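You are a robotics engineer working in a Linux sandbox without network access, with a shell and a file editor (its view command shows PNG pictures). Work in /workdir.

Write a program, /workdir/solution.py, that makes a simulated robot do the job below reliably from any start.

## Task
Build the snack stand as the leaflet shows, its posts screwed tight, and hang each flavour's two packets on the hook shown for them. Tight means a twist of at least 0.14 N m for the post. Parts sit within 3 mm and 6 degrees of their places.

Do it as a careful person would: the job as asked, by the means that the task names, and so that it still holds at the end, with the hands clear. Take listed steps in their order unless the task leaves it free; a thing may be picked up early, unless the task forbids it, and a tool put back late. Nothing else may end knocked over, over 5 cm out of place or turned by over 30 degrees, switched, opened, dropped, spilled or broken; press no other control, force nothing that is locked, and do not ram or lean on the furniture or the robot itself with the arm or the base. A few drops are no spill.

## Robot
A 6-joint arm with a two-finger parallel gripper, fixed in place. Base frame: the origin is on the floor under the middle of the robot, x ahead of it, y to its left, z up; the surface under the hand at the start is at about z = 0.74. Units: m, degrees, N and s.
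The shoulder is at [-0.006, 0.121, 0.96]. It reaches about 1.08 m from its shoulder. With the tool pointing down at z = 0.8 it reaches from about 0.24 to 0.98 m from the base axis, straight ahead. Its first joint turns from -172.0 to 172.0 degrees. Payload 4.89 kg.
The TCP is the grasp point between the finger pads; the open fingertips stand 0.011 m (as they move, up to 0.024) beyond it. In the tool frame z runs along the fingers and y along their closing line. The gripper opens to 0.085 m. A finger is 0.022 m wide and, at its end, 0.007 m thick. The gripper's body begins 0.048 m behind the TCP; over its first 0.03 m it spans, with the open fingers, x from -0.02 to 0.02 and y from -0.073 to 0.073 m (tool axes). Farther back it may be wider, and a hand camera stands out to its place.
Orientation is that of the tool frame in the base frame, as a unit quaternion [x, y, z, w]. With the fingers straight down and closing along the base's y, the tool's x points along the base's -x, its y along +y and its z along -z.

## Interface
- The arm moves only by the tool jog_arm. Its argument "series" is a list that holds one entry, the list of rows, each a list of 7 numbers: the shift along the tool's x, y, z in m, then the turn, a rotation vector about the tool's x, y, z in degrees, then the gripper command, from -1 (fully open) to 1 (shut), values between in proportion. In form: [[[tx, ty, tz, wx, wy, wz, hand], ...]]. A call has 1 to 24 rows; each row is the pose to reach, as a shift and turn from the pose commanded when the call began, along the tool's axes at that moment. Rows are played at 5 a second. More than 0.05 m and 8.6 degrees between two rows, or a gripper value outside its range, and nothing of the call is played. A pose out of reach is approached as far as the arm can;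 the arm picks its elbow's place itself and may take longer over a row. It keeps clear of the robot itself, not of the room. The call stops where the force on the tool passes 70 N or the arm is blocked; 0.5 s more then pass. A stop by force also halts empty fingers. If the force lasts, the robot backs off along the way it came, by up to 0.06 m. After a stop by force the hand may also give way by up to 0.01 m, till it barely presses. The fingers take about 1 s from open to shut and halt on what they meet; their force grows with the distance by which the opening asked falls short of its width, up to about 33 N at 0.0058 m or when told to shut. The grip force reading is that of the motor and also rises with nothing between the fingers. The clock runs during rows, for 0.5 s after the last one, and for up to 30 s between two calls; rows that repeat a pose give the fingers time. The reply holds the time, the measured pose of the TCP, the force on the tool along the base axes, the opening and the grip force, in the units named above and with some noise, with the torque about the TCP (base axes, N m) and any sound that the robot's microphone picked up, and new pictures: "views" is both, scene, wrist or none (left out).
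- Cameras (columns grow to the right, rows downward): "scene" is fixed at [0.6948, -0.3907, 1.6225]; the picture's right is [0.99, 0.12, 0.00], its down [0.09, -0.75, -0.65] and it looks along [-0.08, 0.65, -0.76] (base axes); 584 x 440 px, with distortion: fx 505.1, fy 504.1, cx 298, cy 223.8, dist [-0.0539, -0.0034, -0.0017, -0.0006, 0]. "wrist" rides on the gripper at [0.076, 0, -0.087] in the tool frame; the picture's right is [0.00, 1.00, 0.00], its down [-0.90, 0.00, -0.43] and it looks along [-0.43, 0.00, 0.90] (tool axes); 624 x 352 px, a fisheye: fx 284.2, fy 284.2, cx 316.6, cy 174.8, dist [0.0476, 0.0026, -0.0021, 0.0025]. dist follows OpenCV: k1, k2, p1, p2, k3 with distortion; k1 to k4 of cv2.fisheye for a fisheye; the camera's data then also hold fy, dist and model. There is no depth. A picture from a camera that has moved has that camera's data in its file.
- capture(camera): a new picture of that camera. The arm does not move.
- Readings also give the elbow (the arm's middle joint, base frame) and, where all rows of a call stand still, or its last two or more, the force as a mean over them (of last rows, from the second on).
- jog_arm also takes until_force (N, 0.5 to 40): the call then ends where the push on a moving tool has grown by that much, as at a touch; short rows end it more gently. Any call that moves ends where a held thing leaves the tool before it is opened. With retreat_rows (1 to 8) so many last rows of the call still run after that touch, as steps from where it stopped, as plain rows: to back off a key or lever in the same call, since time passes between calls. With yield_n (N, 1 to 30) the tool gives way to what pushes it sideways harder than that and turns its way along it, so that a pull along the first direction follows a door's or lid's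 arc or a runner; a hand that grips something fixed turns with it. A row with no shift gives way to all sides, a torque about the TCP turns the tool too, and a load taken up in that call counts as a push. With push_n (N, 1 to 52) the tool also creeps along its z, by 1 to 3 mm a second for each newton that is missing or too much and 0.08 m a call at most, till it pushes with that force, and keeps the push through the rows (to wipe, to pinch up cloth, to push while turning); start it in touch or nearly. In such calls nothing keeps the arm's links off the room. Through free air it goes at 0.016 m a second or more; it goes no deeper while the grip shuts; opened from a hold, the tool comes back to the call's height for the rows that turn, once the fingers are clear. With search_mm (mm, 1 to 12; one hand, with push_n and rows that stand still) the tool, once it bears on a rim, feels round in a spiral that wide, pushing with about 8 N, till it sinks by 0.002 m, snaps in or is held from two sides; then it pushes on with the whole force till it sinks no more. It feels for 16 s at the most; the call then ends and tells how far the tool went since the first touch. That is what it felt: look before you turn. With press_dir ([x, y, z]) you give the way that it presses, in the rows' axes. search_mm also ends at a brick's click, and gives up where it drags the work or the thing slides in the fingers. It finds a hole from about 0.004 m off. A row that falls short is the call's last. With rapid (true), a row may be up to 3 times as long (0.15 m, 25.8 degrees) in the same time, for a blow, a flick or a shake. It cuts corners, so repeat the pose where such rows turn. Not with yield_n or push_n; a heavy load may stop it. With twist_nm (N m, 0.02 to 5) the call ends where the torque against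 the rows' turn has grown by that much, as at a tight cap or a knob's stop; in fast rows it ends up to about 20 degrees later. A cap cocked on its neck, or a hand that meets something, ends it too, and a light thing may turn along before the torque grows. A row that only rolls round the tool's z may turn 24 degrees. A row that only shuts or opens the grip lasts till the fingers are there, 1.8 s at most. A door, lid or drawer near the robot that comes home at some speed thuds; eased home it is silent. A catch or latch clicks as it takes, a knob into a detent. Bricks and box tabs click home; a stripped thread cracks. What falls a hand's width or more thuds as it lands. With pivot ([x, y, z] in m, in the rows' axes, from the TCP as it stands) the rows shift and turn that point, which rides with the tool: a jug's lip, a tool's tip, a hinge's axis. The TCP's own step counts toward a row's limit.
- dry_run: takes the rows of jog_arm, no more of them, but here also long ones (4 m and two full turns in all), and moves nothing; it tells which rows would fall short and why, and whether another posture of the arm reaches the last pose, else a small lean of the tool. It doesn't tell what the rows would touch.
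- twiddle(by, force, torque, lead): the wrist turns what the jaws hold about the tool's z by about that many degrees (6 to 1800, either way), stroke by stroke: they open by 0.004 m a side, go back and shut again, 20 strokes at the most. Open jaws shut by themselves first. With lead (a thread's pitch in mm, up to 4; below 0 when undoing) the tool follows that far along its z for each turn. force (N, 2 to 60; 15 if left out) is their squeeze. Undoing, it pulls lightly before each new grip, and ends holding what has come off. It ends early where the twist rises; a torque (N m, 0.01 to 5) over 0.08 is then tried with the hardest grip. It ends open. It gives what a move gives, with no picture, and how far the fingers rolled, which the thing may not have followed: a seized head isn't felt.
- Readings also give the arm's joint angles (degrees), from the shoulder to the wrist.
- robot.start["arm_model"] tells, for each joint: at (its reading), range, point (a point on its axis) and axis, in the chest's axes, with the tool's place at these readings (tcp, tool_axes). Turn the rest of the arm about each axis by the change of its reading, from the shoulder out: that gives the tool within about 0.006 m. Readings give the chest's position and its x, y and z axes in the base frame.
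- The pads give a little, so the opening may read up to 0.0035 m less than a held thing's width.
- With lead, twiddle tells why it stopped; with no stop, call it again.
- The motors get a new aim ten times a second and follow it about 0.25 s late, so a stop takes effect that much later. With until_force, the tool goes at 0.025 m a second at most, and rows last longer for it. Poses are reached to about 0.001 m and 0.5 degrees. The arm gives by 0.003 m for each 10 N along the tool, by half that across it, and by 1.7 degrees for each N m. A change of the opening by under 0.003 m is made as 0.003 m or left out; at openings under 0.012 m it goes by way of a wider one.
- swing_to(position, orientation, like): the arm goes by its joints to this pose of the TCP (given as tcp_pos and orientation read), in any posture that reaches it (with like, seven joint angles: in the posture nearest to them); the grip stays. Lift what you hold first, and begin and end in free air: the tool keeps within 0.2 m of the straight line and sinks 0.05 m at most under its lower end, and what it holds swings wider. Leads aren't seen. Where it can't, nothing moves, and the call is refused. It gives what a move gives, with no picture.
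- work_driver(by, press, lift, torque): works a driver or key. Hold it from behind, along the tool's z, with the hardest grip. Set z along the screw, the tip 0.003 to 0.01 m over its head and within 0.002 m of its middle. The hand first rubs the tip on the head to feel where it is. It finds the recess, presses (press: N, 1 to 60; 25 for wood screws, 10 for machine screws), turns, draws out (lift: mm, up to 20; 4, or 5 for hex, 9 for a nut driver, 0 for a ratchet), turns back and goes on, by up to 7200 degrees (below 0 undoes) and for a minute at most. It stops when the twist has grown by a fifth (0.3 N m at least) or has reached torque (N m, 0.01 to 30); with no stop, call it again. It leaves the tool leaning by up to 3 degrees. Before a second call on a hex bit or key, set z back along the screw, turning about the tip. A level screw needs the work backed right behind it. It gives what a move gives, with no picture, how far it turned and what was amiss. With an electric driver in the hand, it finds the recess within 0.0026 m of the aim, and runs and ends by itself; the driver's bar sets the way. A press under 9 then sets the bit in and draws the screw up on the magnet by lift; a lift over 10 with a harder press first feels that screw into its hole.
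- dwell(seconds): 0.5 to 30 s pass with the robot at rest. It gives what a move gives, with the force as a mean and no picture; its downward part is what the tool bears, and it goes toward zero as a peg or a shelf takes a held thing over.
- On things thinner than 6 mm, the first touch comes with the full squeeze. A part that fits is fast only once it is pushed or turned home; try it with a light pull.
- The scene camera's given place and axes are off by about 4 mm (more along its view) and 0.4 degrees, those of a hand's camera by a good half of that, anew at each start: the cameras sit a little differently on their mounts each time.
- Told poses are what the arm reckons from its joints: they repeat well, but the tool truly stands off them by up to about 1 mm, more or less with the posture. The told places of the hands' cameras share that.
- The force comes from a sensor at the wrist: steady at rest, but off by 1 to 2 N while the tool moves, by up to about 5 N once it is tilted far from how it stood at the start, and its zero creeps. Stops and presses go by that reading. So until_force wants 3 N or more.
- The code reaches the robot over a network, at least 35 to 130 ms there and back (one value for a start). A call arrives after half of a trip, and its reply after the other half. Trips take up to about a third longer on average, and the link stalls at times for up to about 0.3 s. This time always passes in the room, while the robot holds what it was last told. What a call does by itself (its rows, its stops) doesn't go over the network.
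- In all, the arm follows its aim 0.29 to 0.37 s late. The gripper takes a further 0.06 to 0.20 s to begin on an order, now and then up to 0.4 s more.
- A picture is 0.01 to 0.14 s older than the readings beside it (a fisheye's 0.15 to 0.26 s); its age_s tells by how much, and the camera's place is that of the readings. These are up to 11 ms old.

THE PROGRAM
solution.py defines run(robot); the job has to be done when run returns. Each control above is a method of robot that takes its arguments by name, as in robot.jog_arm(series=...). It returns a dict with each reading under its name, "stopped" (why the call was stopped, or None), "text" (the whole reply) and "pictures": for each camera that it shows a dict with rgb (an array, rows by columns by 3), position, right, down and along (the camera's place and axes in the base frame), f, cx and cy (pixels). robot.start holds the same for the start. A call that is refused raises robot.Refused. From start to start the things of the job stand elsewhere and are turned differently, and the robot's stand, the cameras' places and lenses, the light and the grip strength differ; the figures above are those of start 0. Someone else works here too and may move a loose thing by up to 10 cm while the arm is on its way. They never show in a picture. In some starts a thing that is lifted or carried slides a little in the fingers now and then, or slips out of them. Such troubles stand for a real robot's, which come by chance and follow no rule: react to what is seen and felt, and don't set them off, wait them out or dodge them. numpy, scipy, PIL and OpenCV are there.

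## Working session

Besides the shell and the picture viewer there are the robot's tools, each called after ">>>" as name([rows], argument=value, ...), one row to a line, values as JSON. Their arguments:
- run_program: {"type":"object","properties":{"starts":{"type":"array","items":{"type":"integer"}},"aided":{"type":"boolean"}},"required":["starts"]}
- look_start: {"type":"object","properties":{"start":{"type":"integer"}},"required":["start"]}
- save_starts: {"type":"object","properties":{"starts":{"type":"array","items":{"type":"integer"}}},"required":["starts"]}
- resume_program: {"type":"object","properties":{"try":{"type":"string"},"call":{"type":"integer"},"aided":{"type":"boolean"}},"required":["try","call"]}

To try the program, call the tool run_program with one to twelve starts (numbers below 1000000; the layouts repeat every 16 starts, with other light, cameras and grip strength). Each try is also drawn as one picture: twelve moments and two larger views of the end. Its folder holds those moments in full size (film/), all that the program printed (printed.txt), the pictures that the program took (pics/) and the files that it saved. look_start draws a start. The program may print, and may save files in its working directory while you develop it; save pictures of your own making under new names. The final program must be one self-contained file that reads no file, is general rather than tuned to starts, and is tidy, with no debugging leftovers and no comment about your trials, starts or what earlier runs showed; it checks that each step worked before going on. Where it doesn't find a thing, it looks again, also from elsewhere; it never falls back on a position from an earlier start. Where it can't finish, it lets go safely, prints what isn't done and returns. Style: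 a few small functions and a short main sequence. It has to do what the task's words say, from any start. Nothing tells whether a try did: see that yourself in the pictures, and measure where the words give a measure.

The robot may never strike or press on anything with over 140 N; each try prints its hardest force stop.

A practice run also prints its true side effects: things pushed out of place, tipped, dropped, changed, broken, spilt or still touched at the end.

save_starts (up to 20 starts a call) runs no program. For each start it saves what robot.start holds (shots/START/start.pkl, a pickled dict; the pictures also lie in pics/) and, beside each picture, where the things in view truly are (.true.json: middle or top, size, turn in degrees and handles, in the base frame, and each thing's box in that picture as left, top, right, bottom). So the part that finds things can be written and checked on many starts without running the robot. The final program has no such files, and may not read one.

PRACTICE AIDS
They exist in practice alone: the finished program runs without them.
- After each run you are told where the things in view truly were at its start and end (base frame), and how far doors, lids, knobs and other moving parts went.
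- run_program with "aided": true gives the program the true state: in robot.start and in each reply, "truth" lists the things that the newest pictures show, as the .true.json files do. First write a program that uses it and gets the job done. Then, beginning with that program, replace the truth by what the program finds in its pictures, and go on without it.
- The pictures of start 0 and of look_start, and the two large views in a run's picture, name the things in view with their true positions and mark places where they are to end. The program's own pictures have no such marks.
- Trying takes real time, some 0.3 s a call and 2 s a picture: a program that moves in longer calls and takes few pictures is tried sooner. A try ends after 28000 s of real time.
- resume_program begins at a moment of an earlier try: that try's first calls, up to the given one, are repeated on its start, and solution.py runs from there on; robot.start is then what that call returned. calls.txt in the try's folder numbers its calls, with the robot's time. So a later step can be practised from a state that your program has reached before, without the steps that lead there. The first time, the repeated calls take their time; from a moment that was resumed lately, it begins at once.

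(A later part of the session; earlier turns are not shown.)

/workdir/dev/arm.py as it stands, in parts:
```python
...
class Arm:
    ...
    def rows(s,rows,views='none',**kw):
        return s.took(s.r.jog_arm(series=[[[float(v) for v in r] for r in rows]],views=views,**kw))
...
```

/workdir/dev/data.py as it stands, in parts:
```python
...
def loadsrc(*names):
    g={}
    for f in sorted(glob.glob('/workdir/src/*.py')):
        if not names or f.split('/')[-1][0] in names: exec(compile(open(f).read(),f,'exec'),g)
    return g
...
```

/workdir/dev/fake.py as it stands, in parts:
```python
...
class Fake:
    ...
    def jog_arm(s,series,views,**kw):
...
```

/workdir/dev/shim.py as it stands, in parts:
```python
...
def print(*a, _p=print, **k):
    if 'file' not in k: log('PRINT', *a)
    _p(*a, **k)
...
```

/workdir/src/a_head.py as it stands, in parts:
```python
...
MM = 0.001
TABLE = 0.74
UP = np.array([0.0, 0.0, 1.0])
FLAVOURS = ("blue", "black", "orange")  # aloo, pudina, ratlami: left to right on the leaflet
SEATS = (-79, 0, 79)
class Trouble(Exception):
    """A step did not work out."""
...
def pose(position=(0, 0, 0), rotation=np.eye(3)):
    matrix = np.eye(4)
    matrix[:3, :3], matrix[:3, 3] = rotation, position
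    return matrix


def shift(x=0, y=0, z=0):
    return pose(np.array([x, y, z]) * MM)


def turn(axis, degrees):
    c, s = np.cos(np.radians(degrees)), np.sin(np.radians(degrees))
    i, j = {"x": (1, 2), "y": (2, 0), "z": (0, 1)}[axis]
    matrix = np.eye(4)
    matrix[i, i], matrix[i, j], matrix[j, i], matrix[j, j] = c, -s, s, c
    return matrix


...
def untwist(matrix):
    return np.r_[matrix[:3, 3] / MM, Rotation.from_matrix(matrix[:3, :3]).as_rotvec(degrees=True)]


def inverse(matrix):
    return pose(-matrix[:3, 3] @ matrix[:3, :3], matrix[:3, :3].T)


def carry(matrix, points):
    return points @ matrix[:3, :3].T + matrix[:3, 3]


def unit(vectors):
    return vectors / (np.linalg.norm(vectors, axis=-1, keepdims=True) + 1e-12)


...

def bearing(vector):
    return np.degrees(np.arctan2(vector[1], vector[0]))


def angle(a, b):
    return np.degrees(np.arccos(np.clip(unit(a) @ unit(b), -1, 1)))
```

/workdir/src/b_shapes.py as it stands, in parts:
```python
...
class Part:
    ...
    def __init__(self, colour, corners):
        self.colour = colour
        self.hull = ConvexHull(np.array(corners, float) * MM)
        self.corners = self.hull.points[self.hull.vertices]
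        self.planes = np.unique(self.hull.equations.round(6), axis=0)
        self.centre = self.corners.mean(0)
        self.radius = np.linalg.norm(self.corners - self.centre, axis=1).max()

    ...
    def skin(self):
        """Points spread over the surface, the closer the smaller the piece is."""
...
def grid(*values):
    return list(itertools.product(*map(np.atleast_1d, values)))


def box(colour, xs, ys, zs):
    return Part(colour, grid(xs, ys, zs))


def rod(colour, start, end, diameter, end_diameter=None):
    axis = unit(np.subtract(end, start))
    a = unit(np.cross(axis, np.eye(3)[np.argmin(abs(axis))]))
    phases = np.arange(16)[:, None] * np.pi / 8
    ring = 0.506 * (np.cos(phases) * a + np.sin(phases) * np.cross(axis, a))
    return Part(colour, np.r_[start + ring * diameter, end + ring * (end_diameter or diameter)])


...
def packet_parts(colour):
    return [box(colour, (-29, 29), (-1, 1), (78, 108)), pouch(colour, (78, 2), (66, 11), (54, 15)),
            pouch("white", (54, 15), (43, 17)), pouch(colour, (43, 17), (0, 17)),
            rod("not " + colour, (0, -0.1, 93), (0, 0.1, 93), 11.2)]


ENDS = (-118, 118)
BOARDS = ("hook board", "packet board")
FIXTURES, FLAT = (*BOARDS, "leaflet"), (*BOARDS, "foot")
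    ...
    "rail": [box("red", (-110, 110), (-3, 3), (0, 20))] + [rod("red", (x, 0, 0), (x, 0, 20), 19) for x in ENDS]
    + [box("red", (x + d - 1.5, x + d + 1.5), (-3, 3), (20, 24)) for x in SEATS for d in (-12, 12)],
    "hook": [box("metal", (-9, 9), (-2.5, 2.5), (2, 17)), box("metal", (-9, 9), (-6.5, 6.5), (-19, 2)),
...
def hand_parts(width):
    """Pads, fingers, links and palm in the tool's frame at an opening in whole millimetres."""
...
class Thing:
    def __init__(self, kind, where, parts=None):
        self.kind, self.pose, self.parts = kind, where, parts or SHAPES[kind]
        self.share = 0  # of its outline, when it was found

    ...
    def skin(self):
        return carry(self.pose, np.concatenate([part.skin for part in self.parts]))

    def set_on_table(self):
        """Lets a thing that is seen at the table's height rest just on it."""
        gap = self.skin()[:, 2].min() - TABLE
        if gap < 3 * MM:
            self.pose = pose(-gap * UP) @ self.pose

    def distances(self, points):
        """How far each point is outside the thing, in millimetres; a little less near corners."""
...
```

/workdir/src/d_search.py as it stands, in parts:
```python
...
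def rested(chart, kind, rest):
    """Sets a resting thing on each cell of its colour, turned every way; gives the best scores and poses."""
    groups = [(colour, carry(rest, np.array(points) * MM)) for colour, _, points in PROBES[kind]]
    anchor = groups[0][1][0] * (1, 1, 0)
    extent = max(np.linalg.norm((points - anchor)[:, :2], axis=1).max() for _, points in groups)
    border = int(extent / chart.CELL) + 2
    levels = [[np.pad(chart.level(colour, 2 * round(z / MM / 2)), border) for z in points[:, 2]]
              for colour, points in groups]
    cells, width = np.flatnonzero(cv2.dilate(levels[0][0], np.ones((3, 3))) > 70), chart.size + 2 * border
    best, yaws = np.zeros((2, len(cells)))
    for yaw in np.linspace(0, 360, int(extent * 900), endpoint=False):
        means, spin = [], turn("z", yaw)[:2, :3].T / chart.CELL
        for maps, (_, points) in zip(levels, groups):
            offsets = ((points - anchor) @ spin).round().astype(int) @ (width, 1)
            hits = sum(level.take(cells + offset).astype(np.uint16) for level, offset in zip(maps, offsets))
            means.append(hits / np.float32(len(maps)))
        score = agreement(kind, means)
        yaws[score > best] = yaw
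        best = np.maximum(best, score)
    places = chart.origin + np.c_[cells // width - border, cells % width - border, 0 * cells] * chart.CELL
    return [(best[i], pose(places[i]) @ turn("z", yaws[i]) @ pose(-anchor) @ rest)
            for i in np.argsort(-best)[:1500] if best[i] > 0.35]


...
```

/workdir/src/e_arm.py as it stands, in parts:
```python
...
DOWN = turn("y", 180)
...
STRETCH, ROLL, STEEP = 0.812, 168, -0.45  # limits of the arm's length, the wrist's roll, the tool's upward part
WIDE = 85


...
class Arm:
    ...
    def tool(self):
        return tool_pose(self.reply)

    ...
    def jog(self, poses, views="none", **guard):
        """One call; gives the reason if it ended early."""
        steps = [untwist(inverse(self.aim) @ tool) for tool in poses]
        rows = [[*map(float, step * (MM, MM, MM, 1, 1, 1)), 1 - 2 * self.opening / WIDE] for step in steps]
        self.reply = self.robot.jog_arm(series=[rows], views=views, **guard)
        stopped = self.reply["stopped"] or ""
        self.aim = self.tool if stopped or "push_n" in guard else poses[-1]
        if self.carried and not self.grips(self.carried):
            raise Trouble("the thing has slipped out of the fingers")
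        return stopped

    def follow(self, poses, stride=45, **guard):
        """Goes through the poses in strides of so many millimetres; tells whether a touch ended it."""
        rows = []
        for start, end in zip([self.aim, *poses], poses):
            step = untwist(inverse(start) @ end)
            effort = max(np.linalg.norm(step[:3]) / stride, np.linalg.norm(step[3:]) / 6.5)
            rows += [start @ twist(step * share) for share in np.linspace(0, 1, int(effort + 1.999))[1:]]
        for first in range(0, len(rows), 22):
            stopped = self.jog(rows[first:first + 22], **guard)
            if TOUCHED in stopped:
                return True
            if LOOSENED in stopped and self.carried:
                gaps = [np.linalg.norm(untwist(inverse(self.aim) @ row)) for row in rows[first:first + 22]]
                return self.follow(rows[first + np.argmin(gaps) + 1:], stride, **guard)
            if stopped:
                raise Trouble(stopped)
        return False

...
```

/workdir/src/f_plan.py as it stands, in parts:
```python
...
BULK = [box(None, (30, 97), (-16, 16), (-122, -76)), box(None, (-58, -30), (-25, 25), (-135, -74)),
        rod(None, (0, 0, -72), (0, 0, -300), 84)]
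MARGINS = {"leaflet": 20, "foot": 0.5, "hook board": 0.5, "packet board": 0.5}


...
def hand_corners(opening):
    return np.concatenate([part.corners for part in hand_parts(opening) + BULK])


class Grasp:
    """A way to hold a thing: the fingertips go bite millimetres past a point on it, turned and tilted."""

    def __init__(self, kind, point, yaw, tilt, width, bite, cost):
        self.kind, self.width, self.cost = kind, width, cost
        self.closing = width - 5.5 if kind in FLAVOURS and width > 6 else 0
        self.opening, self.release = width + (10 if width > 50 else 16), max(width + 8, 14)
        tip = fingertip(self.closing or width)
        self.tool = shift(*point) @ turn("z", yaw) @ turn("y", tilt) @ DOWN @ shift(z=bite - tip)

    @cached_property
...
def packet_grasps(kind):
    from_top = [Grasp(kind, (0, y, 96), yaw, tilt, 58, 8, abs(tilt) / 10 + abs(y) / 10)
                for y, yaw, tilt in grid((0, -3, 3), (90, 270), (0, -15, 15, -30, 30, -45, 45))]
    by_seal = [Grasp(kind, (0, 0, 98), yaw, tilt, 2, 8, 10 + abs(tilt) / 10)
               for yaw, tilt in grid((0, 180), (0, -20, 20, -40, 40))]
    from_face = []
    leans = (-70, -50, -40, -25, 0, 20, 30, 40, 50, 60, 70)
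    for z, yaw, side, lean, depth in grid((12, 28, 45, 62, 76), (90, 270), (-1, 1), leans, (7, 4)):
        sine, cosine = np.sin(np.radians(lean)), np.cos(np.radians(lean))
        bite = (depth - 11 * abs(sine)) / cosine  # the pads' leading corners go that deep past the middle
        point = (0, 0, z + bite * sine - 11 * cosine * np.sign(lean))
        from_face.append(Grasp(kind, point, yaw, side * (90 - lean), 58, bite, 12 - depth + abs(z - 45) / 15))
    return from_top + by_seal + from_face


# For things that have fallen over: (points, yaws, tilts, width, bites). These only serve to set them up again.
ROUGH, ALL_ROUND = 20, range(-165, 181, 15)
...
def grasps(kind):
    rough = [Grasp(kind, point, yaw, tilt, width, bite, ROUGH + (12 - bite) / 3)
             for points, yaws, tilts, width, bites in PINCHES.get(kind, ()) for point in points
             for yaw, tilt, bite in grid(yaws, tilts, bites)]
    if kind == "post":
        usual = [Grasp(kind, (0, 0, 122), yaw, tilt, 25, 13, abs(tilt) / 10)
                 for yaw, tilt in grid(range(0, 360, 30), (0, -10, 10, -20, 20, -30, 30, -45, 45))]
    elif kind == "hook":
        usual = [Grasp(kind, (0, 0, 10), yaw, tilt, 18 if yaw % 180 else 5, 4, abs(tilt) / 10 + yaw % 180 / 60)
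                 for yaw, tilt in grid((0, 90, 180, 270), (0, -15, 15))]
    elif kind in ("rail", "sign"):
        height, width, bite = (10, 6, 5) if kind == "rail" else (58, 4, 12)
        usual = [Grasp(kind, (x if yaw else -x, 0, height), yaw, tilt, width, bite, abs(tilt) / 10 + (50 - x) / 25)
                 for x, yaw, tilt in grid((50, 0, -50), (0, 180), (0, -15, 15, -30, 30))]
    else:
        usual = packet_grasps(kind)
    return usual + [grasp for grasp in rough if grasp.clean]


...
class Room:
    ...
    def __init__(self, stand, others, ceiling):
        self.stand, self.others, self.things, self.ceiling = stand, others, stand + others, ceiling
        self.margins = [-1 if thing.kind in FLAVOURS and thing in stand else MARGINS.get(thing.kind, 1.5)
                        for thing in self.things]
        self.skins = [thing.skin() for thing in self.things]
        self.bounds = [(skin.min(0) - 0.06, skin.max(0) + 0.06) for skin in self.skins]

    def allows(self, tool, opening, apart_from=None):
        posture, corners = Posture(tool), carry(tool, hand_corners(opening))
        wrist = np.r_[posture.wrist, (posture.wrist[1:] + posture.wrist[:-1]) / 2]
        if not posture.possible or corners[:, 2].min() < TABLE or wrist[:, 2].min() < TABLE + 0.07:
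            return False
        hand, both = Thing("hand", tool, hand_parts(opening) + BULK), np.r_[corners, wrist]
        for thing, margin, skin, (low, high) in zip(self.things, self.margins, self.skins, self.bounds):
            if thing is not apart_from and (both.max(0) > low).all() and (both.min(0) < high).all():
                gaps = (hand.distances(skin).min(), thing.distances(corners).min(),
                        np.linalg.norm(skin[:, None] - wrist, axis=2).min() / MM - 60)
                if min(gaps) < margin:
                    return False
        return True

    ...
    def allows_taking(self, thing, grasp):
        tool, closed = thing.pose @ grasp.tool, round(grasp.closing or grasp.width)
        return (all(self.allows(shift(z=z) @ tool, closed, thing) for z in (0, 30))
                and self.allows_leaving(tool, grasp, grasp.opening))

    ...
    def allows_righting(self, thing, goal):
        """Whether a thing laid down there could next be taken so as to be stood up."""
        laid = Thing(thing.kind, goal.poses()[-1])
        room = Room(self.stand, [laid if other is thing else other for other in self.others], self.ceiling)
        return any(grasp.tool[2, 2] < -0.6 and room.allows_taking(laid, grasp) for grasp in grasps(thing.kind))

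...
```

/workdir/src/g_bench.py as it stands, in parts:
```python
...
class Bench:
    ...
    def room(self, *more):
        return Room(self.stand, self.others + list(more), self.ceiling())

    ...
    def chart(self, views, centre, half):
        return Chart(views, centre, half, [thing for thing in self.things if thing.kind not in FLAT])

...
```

View /workdir/tmp/o.png

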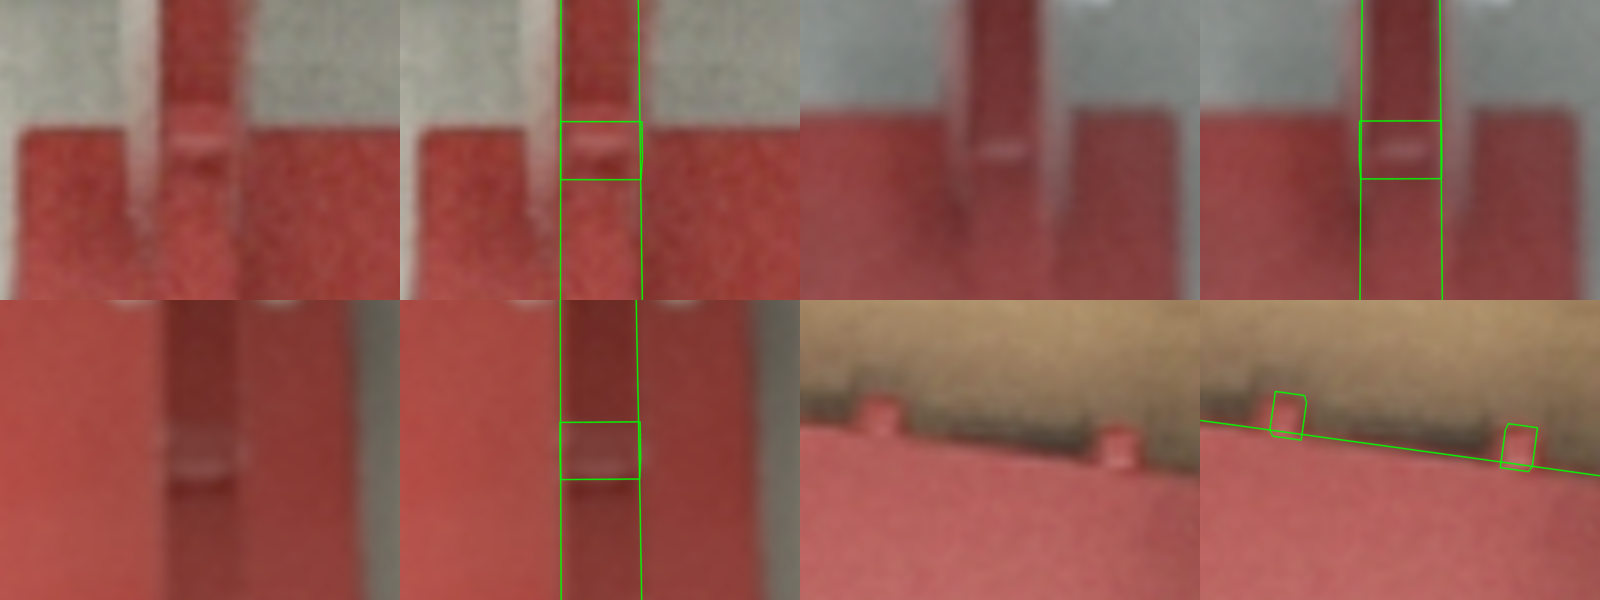

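```bash
cd /workdir; rm -rf tmp/src_v2; cp -r src tmp/src_v2; python3 - <<'E'
import re
def sub(f,a,b,n=1):
    s=open('src/'+f).read(); assert s.count(a)>=1,(f,a); assert n!=1 or s.count(a)==1,(f,a,s.count(a)); open('src/'+f,'w').write(s.replace(a,b))
# shapes
sub('b_shapes.py','''box("red", (x + d - 1.5, x + d + 1.5), (-3, 3), (20, 24)) for x in SEATS for d in (-12, 12)]''','''box("red", (x + d - 2, x + d + 2), (-3, 3), (20, 24)) for x in SEATS for d in (-12.3, 12.3)]''')
sub('b_shapes.py','''rod("not " + colour, (0, -0.1, 93), (0, 0.1, 93), 11.2)]


ENDS = (-118, 118)''','''rod("not " + colour, (0, -0.1, HOLE), (0, 0.1, HOLE), 11.2)]


ENDS, HOLE = (-118, 118), 93  # where the posts stand, and how high a packet's hole is''')
sub('b_shapes.py','''    def set_on_table(self):
        """Lets a thing that is seen at the table's height rest just on it."""
        gap = self.skin()[:, 2].min() - TABLE
        if gap < 3 * MM:''','''    def set_on_table(self, within=3):
        """Lets a thing that is at about the table's height rest just on it."""
        gap = self.skin()[:, 2].min() - TABLE
        if gap < within * MM:''')
sub('a_head.py','''def bearing(vector):''','''def gap(a, b):
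    """The distance between two poses in millimetres."""
    return np.linalg.norm(a[:3, 3] - b[:3, 3]) / MM


def bearing(vector):''')
sub('b_shapes.py','''        gap = self.skin()[:, 2].min() - TABLE
        if gap < within * MM:
            self.pose = pose(-gap * UP) @ self.pose''','''        height = self.skin()[:, 2].min() - TABLE
        if height < within * MM:
            self.pose = pose(-height * UP) @ self.pose''')
# search
sub('d_search.py','''    cells, width = np.flatnonzero(cv2.dilate(levels[0][0], np.ones((3, 3))) > 70), chart.size + 2 * border
''','''    spread = np.ones((25, 25) if kind == "foot" else (3, 3))  # something may lie on the foot
    cells, width = np.flatnonzero(cv2.dilate(levels[0][0], spread) > 70), chart.size + 2 * border
''')
# arm
sub('e_arm.py','''        self.reply = self.robot.jog_arm(series=[rows], views=views, **guard)
''','''        try:
            self.reply = self.robot.jog_arm(series=[rows], views=views, **guard)
        except self.robot.Refused as refusal:
            raise Trouble(refusal) from refusal
''')
sub('e_arm.py','''                gaps = [np.linalg.norm(untwist(inverse(self.aim) @ row)) for row in rows[first:first + 22]]
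                return self.follow(rows[first + np.argmin(gaps) + 1:], stride, **guard)''','''                steps = [np.linalg.norm(untwist(inverse(self.aim) @ row)) for row in rows[first:first + 22]]
                return self.follow(rows[first + np.argmin(steps) + 1:], stride, **guard)''')
sub('e_arm.py','''WIDE = 85
''','''WIDE, EYE = 85, np.array([0.076, 0, -0.087])  # the widest opening, and the camera's place on the tool
''')
# planning
sub('f_plan.py','''MARGINS = {"leaflet": 20, "foot": 0.5, "hook board": 0.5, "packet board": 0.5}
''','''MARGINS = {"leaflet": 20, "rail": 0.2, **dict.fromkeys((*FLAT, "sign"), 0.5)}
ROAM = 0.38  # the hand strays no farther from the way to the foot or a board: walls may be near
ROUGH = 20  # a grasp that costs this much only serves to set a thing down another way
''')
sub('f_plan.py','''    def __init__(self, kind, point, yaw, tilt, width, bite, cost):''','''    def __init__(self, kind, point, yaw, tilt, width, bite, cost, roll=0):''')
sub('f_plan.py','''@ DOWN @ shift(z=bite - tip)
''','''@ DOWN @ turn("z", roll) @ shift(z=bite - tip)
        if kind in FLAVOURS and abs(unit(carry(self.tool, EYE) - HOLE * MM * UP)[1]) < 0.4:
            self.cost += ROUGH  # seen edge on, the hole cannot be measured
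''')
sub('f_plan.py','''    leans = (-70, -50, -40, -25, 0, 20, 30, 40, 50, 60, 70)
    for z, yaw, side, lean, depth in grid((12, 28, 45, 62, 76),''','''    leans = (-70, -53, -47, -40, -25, 0, 20, 30, 40, 50, 60, 70)
    for z, yaw, side, lean, depth in grid((7, 14, 28, 45, 62, 76),''')
s=open('src/f_plan.py').read()
a=s.index('# For things that have fallen over'); b=s.index('    if kind == "post":\n        usual')
s=s[:a]+'''# For things that have fallen over, as (points, yaws, tilts, width, bites, rolls).
# The rail is stood up by its middle pips, the sign by a socket.
ALL_ROUND = range(-165, 181, 15)
PINCHES = {
    "post": [([(0, 0, 122)], range(0, 360, 30), (-90, -55, -45, 45, 55, 90), 25, (3, 5, 9), 0)],
    "hook": [(grid(0, 0, (10, 14)), (0, 180), range(-90, 91, 15), 5, (-2, -0.5, 2, 4, 7), 0),
             (grid(0, (0, -3), (-6, 0)), (90, 270), ALL_ROUND, 18, (-2, 1, 4, 7), 0)],
    "rail": [([(0, -y * 5.1, 30.2)], 90 * y, 62, 29, 0, 0) for y in (-1, 1)]
    + [(grid((-40, 40), 0, 10), 90, (-90, 90), 20, 5, (-90, 90))],
    "sign": [(grid(ENDS, 0, 5.6), (90, 270), 62, 17, (1, 2.5), 0),
             (grid((-50, 0, 50), 0, 46.5), 90, (-90, 90), 53, 1.4, (-90, 90))],
    **dict.fromkeys(FLAVOURS, [(grid((-12, 12), 0, 32), (0, 180), ALL_ROUND, 17, (6, 12), 0)]),
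}


@lru_cache(None)
def grasps(kind):
    rough = [Grasp(kind, point, yaw, tilt, width, bite, ROUGH + (12 - bite) / 3, roll)
             for points, yaws, tilts, width, bites, rolls in PINCHES[kind] for point in points
             for yaw, tilt, bite, roll in grid(yaws, tilts, bites, rolls)]
'''+s[b:]
open('src/f_plan.py','w').write(s)
sub('f_plan.py','''        self.bounds = [(skin.min(0) - 0.06, skin.max(0) + 0.06) for skin in self.skins]
''','''        self.bounds = [(skin.min(0) - 0.06, skin.max(0) + 0.06) for skin in self.skins]
        self.ways = np.concatenate([np.linspace((0, 0), thing.pose[:2, 3], 8)
                                    for thing in self.things if thing.kind in FLAT])
''')
sub('f_plan.py','''        if not posture.possible or corners[:, 2].min() < TABLE or wrist[:, 2].min() < TABLE + 0.07:
            return False
        hand, both = Thing("hand", tool, hand_parts(opening) + BULK), np.r_[corners, wrist]
''','''        hand, both = Thing("hand", tool, hand_parts(opening) + BULK), np.r_[corners, wrist]
        if (not posture.possible or corners[:, 2].min() < TABLE or wrist[:, 2].min() < TABLE + 0.07
                or np.linalg.norm(both[::4, None, :2] - self.ways, axis=2).min(1).max() > ROAM):
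            return False
''')
sub('f_plan.py','''        return any(grasp.tool[2, 2] < -0.6 and room.allows_taking(laid, grasp) for grasp in grasps(thing.kind))''','''        steep = STEEP if thing.kind in ("rail", "sign") else -0.6
        return any(grasp.tool[2, 2] < steep and room.allows_taking(laid, grasp) for grasp in grasps(thing.kind))''')
E
export OMP_NUM_THREADS=1 OPENBLAS_NUM_THREADS=1; cat > tmp/t49.py <<'E'
import sys; sys.path.insert(0,'dev')
from data import *
g=loadsrc(); globals().update({k:v for k,v in g.items() if not k.startswith('__') and k not in('crop',)})
np.set_printoptions(suppress=True,precision=1,linewidth=200)
for kind,lie in (('rail',90),('sign',97)):
    for pts,yaws,tilts,w,bites,rolls_ in PINCHES[kind]:
        for p in pts[:1]:
            for yaw,tilt,bite,roll in grid(yaws,tilts,bites,rolls_)[:2]:
                gr=Grasp(kind,p,yaw,tilt,w,bite,20,roll); pad=carry(gr.tool,hand_parts(w)[0].corners)/MM
                tip=np.unique(pad[:,1:].round(1),axis=0)
                th=Thing(kind,inverse(gr.tool)); hand=Thing('hand',pose(),hand_parts(w+2)+BULK)
                res=[]
                for sg in (1,-1):
                    t=Thing(kind,shift(600,200,740)@turn('x',sg*lie)); t.set_on_table(99); T=t.pose@gr.tool
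                    if T[2,2]<-.4: res.append((round(angle(-UP,T[:3,2])),round((carry(T,hand_corners(w))[:,2].min()-TABLE)/MM,1),round((carry(T,hand_corners(gr.opening))[:,2].min()-TABLE)/MM,1)))
                print(kind,yaw,tilt,bite,'clean',gr.clean,round(hand.distances(th.skin()).min(),1),round(th.distances(hand_corners(w+2)).min(),1),'lying(lean,low,lowopen)',res,'pad',tip[np.argsort(abs(tip[:,0]))[:3]].tolist() if roll==0 else '')
print({k:(len(grasps(k)),sum(x.cost<ROUGH for x in grasps(k))) for k in PINCHES})
E
python3 tmp/t49.py | sed 's/np.float64//g'
```

```text
rail -90 62 0 clean True 1.4 0.6 lying(lean,low,lowopen) [(28, (1.2), (2.9))] pad [[-0.1, 20.5], [7.0, 41.6], [8.4, 36.4]]
rail 90 62 0 clean True 1.4 0.6 lying(lean,low,lowopen) [(28, (1.2), (2.9))] pad [[0.1, 20.5], [-7.0, 41.6], [-8.4, 36.4]]
rail 90 -90 5 clean True 1.2 1.1 lying(lean,low,lowopen) [(0, (4.6), (5.8))] pad 
rail 90 -90 5 clean True 1.2 1.2 lying(lean,low,lowopen) [(0, (4.6), (5.8))] pad 
sign 90 62 1.0 clean True 1.0 1.6 lying(lean,low,lowopen) [(35, (5.5), (6.3))] pad [[-2.8, 16.6], [-4.2, 11.3], [4.3, -4.6]]
sign 90 62 2.5 clean True 1.0 1.8 lying(lean,low,lowopen) [(35, (4.2), (5.1))] pad [[3.0, -5.3], [-4.1, 15.9], [-5.5, 10.6]]
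sign 90 -90 1.4 clean True 1.1 1.1 lying(lean,low,lowopen) [(7, (-0.1), (1.5))] pad 
sign 90 -90 1.4 clean True 1.1 1.1 lying(lean,low,lowopen) [(7, (-0.1), (1.5))] pad 
{'post': (324, np.int64(108)), 'hook': (914, np.int64(12)), 'rail': (40, np.int64(30)), 'sign': (50, np.int64(30)), 'blue': (776, np.int64(420)), 'black': (776, np.int64(420)), 'orange': (776, np.int64(420))}
```

```bash
cd /workdir && wc -l src/* && cat src/a_head.py src/b_shapes.py
```

```text
   86 src/a_head.py
  138 src/b_shapes.py
  253 src/c_view.py
  212 src/d_search.py
  142 src/e_arm.py
  176 src/f_plan.py
  183 src/g_bench.py
  159 src/h_hand.py
  140 src/i_job.py
 1489 total
"""Builds the snack stand: posts, rail, hooks, two rounds of packets, head sign.

Every thing is a set of coloured convex parts. The same parts are used to find it
in the hand camera's pictures, to measure it in the fingers, and to keep clear of it.
Poses are 4 x 4 matrices in metres; shapes and offsets are written in millimetres.
"""
import contextlib
import itertools
from functools import cached_property, lru_cache

import cv2
import numpy as np
from scipy.ndimage import map_coordinates
from scipy.spatial import ConvexHull
from scipy.spatial.transform import Rotation

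cv2.setNumThreads(1)

MM = 0.001
TABLE = 0.74
UP = np.array([0.0, 0.0, 1.0])
FLAVOURS = ("blue", "black", "orange")  # aloo, pudina, ratlami: left to right on the leaflet
SEATS = (-79, 0, 79)


class Trouble(Exception):
    """A step did not work out."""


# ---------------------------------------------------------------- poses

def pose(position=(0, 0, 0), rotation=np.eye(3)):
    matrix = np.eye(4)
    matrix[:3, :3], matrix[:3, 3] = rotation, position
    return matrix


def shift(x=0, y=0, z=0):
    return pose(np.array([x, y, z]) * MM)


def turn(axis, degrees):
    c, s = np.cos(np.radians(degrees)), np.sin(np.radians(degrees))
    i, j = {"x": (1, 2), "y": (2, 0), "z": (0, 1)}[axis]
    matrix = np.eye(4)
    matrix[i, i], matrix[i, j], matrix[j, i], matrix[j, j] = c, -s, s, c
    return matrix


def twist(step):
    """The pose given by a shift in millimetres and a rotation vector in degrees."""
    return pose(np.array(step[:3]) * MM, cv2.Rodrigues(np.radians(np.array(step[3:], float)))[0])


def untwist(matrix):
    return np.r_[matrix[:3, 3] / MM, Rotation.from_matrix(matrix[:3, :3]).as_rotvec(degrees=True)]


def inverse(matrix):
    return pose(-matrix[:3, 3] @ matrix[:3, :3], matrix[:3, :3].T)


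def carry(matrix, points):
    return points @ matrix[:3, :3].T + matrix[:3, 3]


def unit(vectors):
    return vectors / (np.linalg.norm(vectors, axis=-1, keepdims=True) + 1e-12)


def cross(a, b):
    return np.array([a[1] * b[2] - a[2] * b[1], a[2] * b[0] - a[0] * b[2], a[0] * b[1] - a[1] * b[0]])


def gap(a, b):
    """The distance between two poses in millimetres."""
    return np.linalg.norm(a[:3, 3] - b[:3, 3]) / MM


def bearing(vector):
    return np.degrees(np.arctan2(vector[1], vector[0]))


def angle(a, b):
    return np.degrees(np.arccos(np.clip(unit(a) @ unit(b), -1, 1)))


# ---------------------------------------------------------------- shapes

class Part:
    """A convex piece of one colour. Pieces without a colour only hide and block."""

    def __init__(self, colour, corners):
        self.colour = colour
        self.hull = ConvexHull(np.array(corners, float) * MM)
        self.corners = self.hull.points[self.hull.vertices]
        self.planes = np.unique(self.hull.equations.round(6), axis=0)
        self.centre = self.corners.mean(0)
        self.radius = np.linalg.norm(self.corners - self.centre, axis=1).max()

    @cached_property
    def skin(self):
        """Points spread over the surface, the closer the smaller the piece is."""
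        spacing, triangles = max(4 * MM, self.radius / 16), self.hull.points[self.hull.simplices]
        points = []
        for triangle in triangles:
            n = int(np.linalg.norm(triangle - np.roll(triangle, 1, 0), axis=1).max() / spacing) + 1
            points.append(np.array([(i, j, n - i - j) for i in range(n + 1) for j in range(n + 1 - i)]) @ triangle / n)
        points = np.concatenate([self.corners, *points])
        return points[np.unique((points / spacing).round(), axis=0, return_index=True)[1]]

    def outline(self, eye):
        """Both ends of the edges that bound the piece as seen from eye."""
        hull = self.hull
        facing = hull.equations[:, :3] @ eye + hull.equations[:, 3] > 0
        face, corner = np.nonzero(facing[:, None] & ~facing[hull.neighbors])
        return [hull.points[hull.simplices[face, (corner + k) % 3]] for k in (1, 2)]


def grid(*values):
    return list(itertools.product(*map(np.atleast_1d, values)))


def box(colour, xs, ys, zs):
    return Part(colour, grid(xs, ys, zs))


def rod(colour, start, end, diameter, end_diameter=None):
    axis = unit(np.subtract(end, start))
    a = unit(np.cross(axis, np.eye(3)[np.argmin(abs(axis))]))
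    phases = np.arange(16)[:, None] * np.pi / 8
    ring = 0.506 * (np.cos(phases) * a + np.sin(phases) * np.cross(axis, a))
    return Part(colour, np.r_[start + ring * diameter, end + ring * (end_diameter or diameter)])


def pouch(colour, *sections):
    """A stretch of a packet's body from (height, thickness) sections shaped like a lens."""
    return Part(colour, [(x, side * (1 + (thickness / 2 - 1) * (1 - (x / 29) ** 2)), z)
                         for z, thickness in sections for x in np.linspace(-29, 29, 7) for side in (-1, 1)])


def sheet(xs, heights):
    """Points on the leaflet, which leans back."""
    return [(x, height / 2 - 96, height * 0.866) for x in xs for height in heights]


def packet_parts(colour):
    return [box(colour, (-29, 29), (-1, 1), (78, 108)), pouch(colour, (78, 2), (66, 11), (54, 15)),
            pouch("white", (54, 15), (43, 17)), pouch(colour, (43, 17), (0, 17)),
            rod("not " + colour, (0, -0.1, HOLE), (0, 0.1, HOLE), 11.2)]


ENDS, HOLE = (-118, 118), 93  # where the posts stand, and how high a packet's hole is
BOARDS = ("hook board", "packet board")
FIXTURES, FLAT = (*BOARDS, "leaflet"), (*BOARDS, "foot")
SHAPES = {
    "foot": [box("red", (-135, 135), (-62.5, 62.5), (4, 8))]
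    + [rod("not red", (x, 37.5, 8), (x, 37.5, 23), 8) for x in ENDS],
    "post": [rod("pale", (0, 0, 0), (0, 0, 114), 16), rod("black", (0, 0, 114), (0, 0, 130), 25),
             rod("metal", (0, 0, 130), (0, 0, 159), 9), rod("metal", (0, 0, 159), (0, 0, 167), 9, 4)],
    "rail": [box("red", (-110, 110), (-3, 3), (0, 20))] + [rod("red", (x, 0, 0), (x, 0, 20), 19) for x in ENDS]
    + [box("red", (x + d - 2, x + d + 2), (-3, 3), (20, 24)) for x in SEATS for d in (-12.3, 12.3)],
    "hook": [box("metal", (-9, 9), (-2.5, 2.5), (2, 17)), box("metal", (-9, 9), (-6.5, 6.5), (-19, 2)),
             rod("metal", (0, -6, -11), (0, -70, -11), 4), rod("metal", (0, -70, -11), (0, -82, -7.5), 4)],
    "sign": [box("yellow", (-128, 128), (-2, 2), (20, 73))]
    + [rod("yellow", (x, 0, 0), (x, 0, 20), 17) for x in ENDS],
    "hook board": [box("wood", (-135, 135), (-125, 125), (0, 10)), box(None, (-105, 105), (-34, -28), (10, 40))],
    "packet board": [box("wood", (-125, 125), (-110, 110), (0, 10))]
    + [box(None, (-120, 120), (y - 18, y + 18), (10, 28)) for y in (-80, -5)],
    "leaflet": [Part(None, [*sheet((-210, 210), (0, 306)), (-210, 97, 0), (210, 97, 0)]),
                Part("red", [*sheet((73, 196), (20, 76)), (135, -73, 42.5)])],
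    **{colour: packet_parts(colour) for colour in FLAVOURS},
}


def fingertip(width):
    """How far the fingertips stand beyond the TCP at this opening."""
    return 24.5 - 57.15 + np.sqrt(57.15 ** 2 - (width / 2 - 5.3) ** 2)


@lru_cache(None)
def hand_parts(width):
    """Pads, fingers, links and palm in the tool's frame at an opening in whole millimetres."""
    half, tip = width / 2 + 0.15, fingertip(width)
    pad = [(-11, tip), (7, tip), (11, tip - 3.7), (11, tip - 37.5), (-11, tip - 37.5)]
    links = [(8, [(half + 7, tip - 6), (half + 13, tip - 8), (half + 14, tip - 40), (half + 7, tip - 40)]),
             (14, [(half + 2, tip - 39), (half + 31, tip - 41), (half + 31, tip - 54), (half + 2, tip - 54)]),
             (20, [(half + 1, tip - 44), (half + 13, tip - 40), (20, -95), (6, -95)]),
             (14, [(half + 20, tip - 48), (half + 31, tip - 48), (68, -95), (50, -100)])]
    return ([Part("black", [(x, side * y, z) for x, z in pad for y in (half, half + 6.5)]) for side in (-1, 1)]
            + [Part(None, [(x, side * y, z) for x in (-depth, depth) for y, z in outline])
               for side in (-1, 1) for depth, outline in links]
            + [box(None, (-21, 21), (-40, 40), (-100, -57))])


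class Thing:
    def __init__(self, kind, where, parts=None):
        self.kind, self.pose, self.parts = kind, where, parts or SHAPES[kind]
        self.share = 0  # of its outline, when it was found

    def point(self, x=0, y=0, z=0):
        return carry(self.pose, np.array([x, y, z]) * MM)

    def centre(self):
        corners = np.concatenate([part.corners for part in self.parts])
        return carry(self.pose, (corners.min(0) + corners.max(0)) / 2)

    def skin(self):
        return carry(self.pose, np.concatenate([part.skin for part in self.parts]))

    def set_on_table(self, within=3):
        """Lets a thing that is at about the table's height rest just on it."""
        height = self.skin()[:, 2].min() - TABLE
        if height < within * MM:
            self.pose = pose(-height * UP) @ self.pose

    def distances(self, points):
        """How far each point is outside the thing, in millimetres; a little less near corners."""
        local, least = carry(inverse(self.pose), points), np.full(len(points), 50 * MM)
        for part in self.parts:
            near = np.nonzero(((local - part.centre) ** 2).sum(1) < (part.radius + 30 * MM) ** 2)[0]
            least[near] = np.minimum(least[near], (part.planes[:, :3] @ local[near].T + part.planes[:, 3:]).max(0))
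        return least / MM
```

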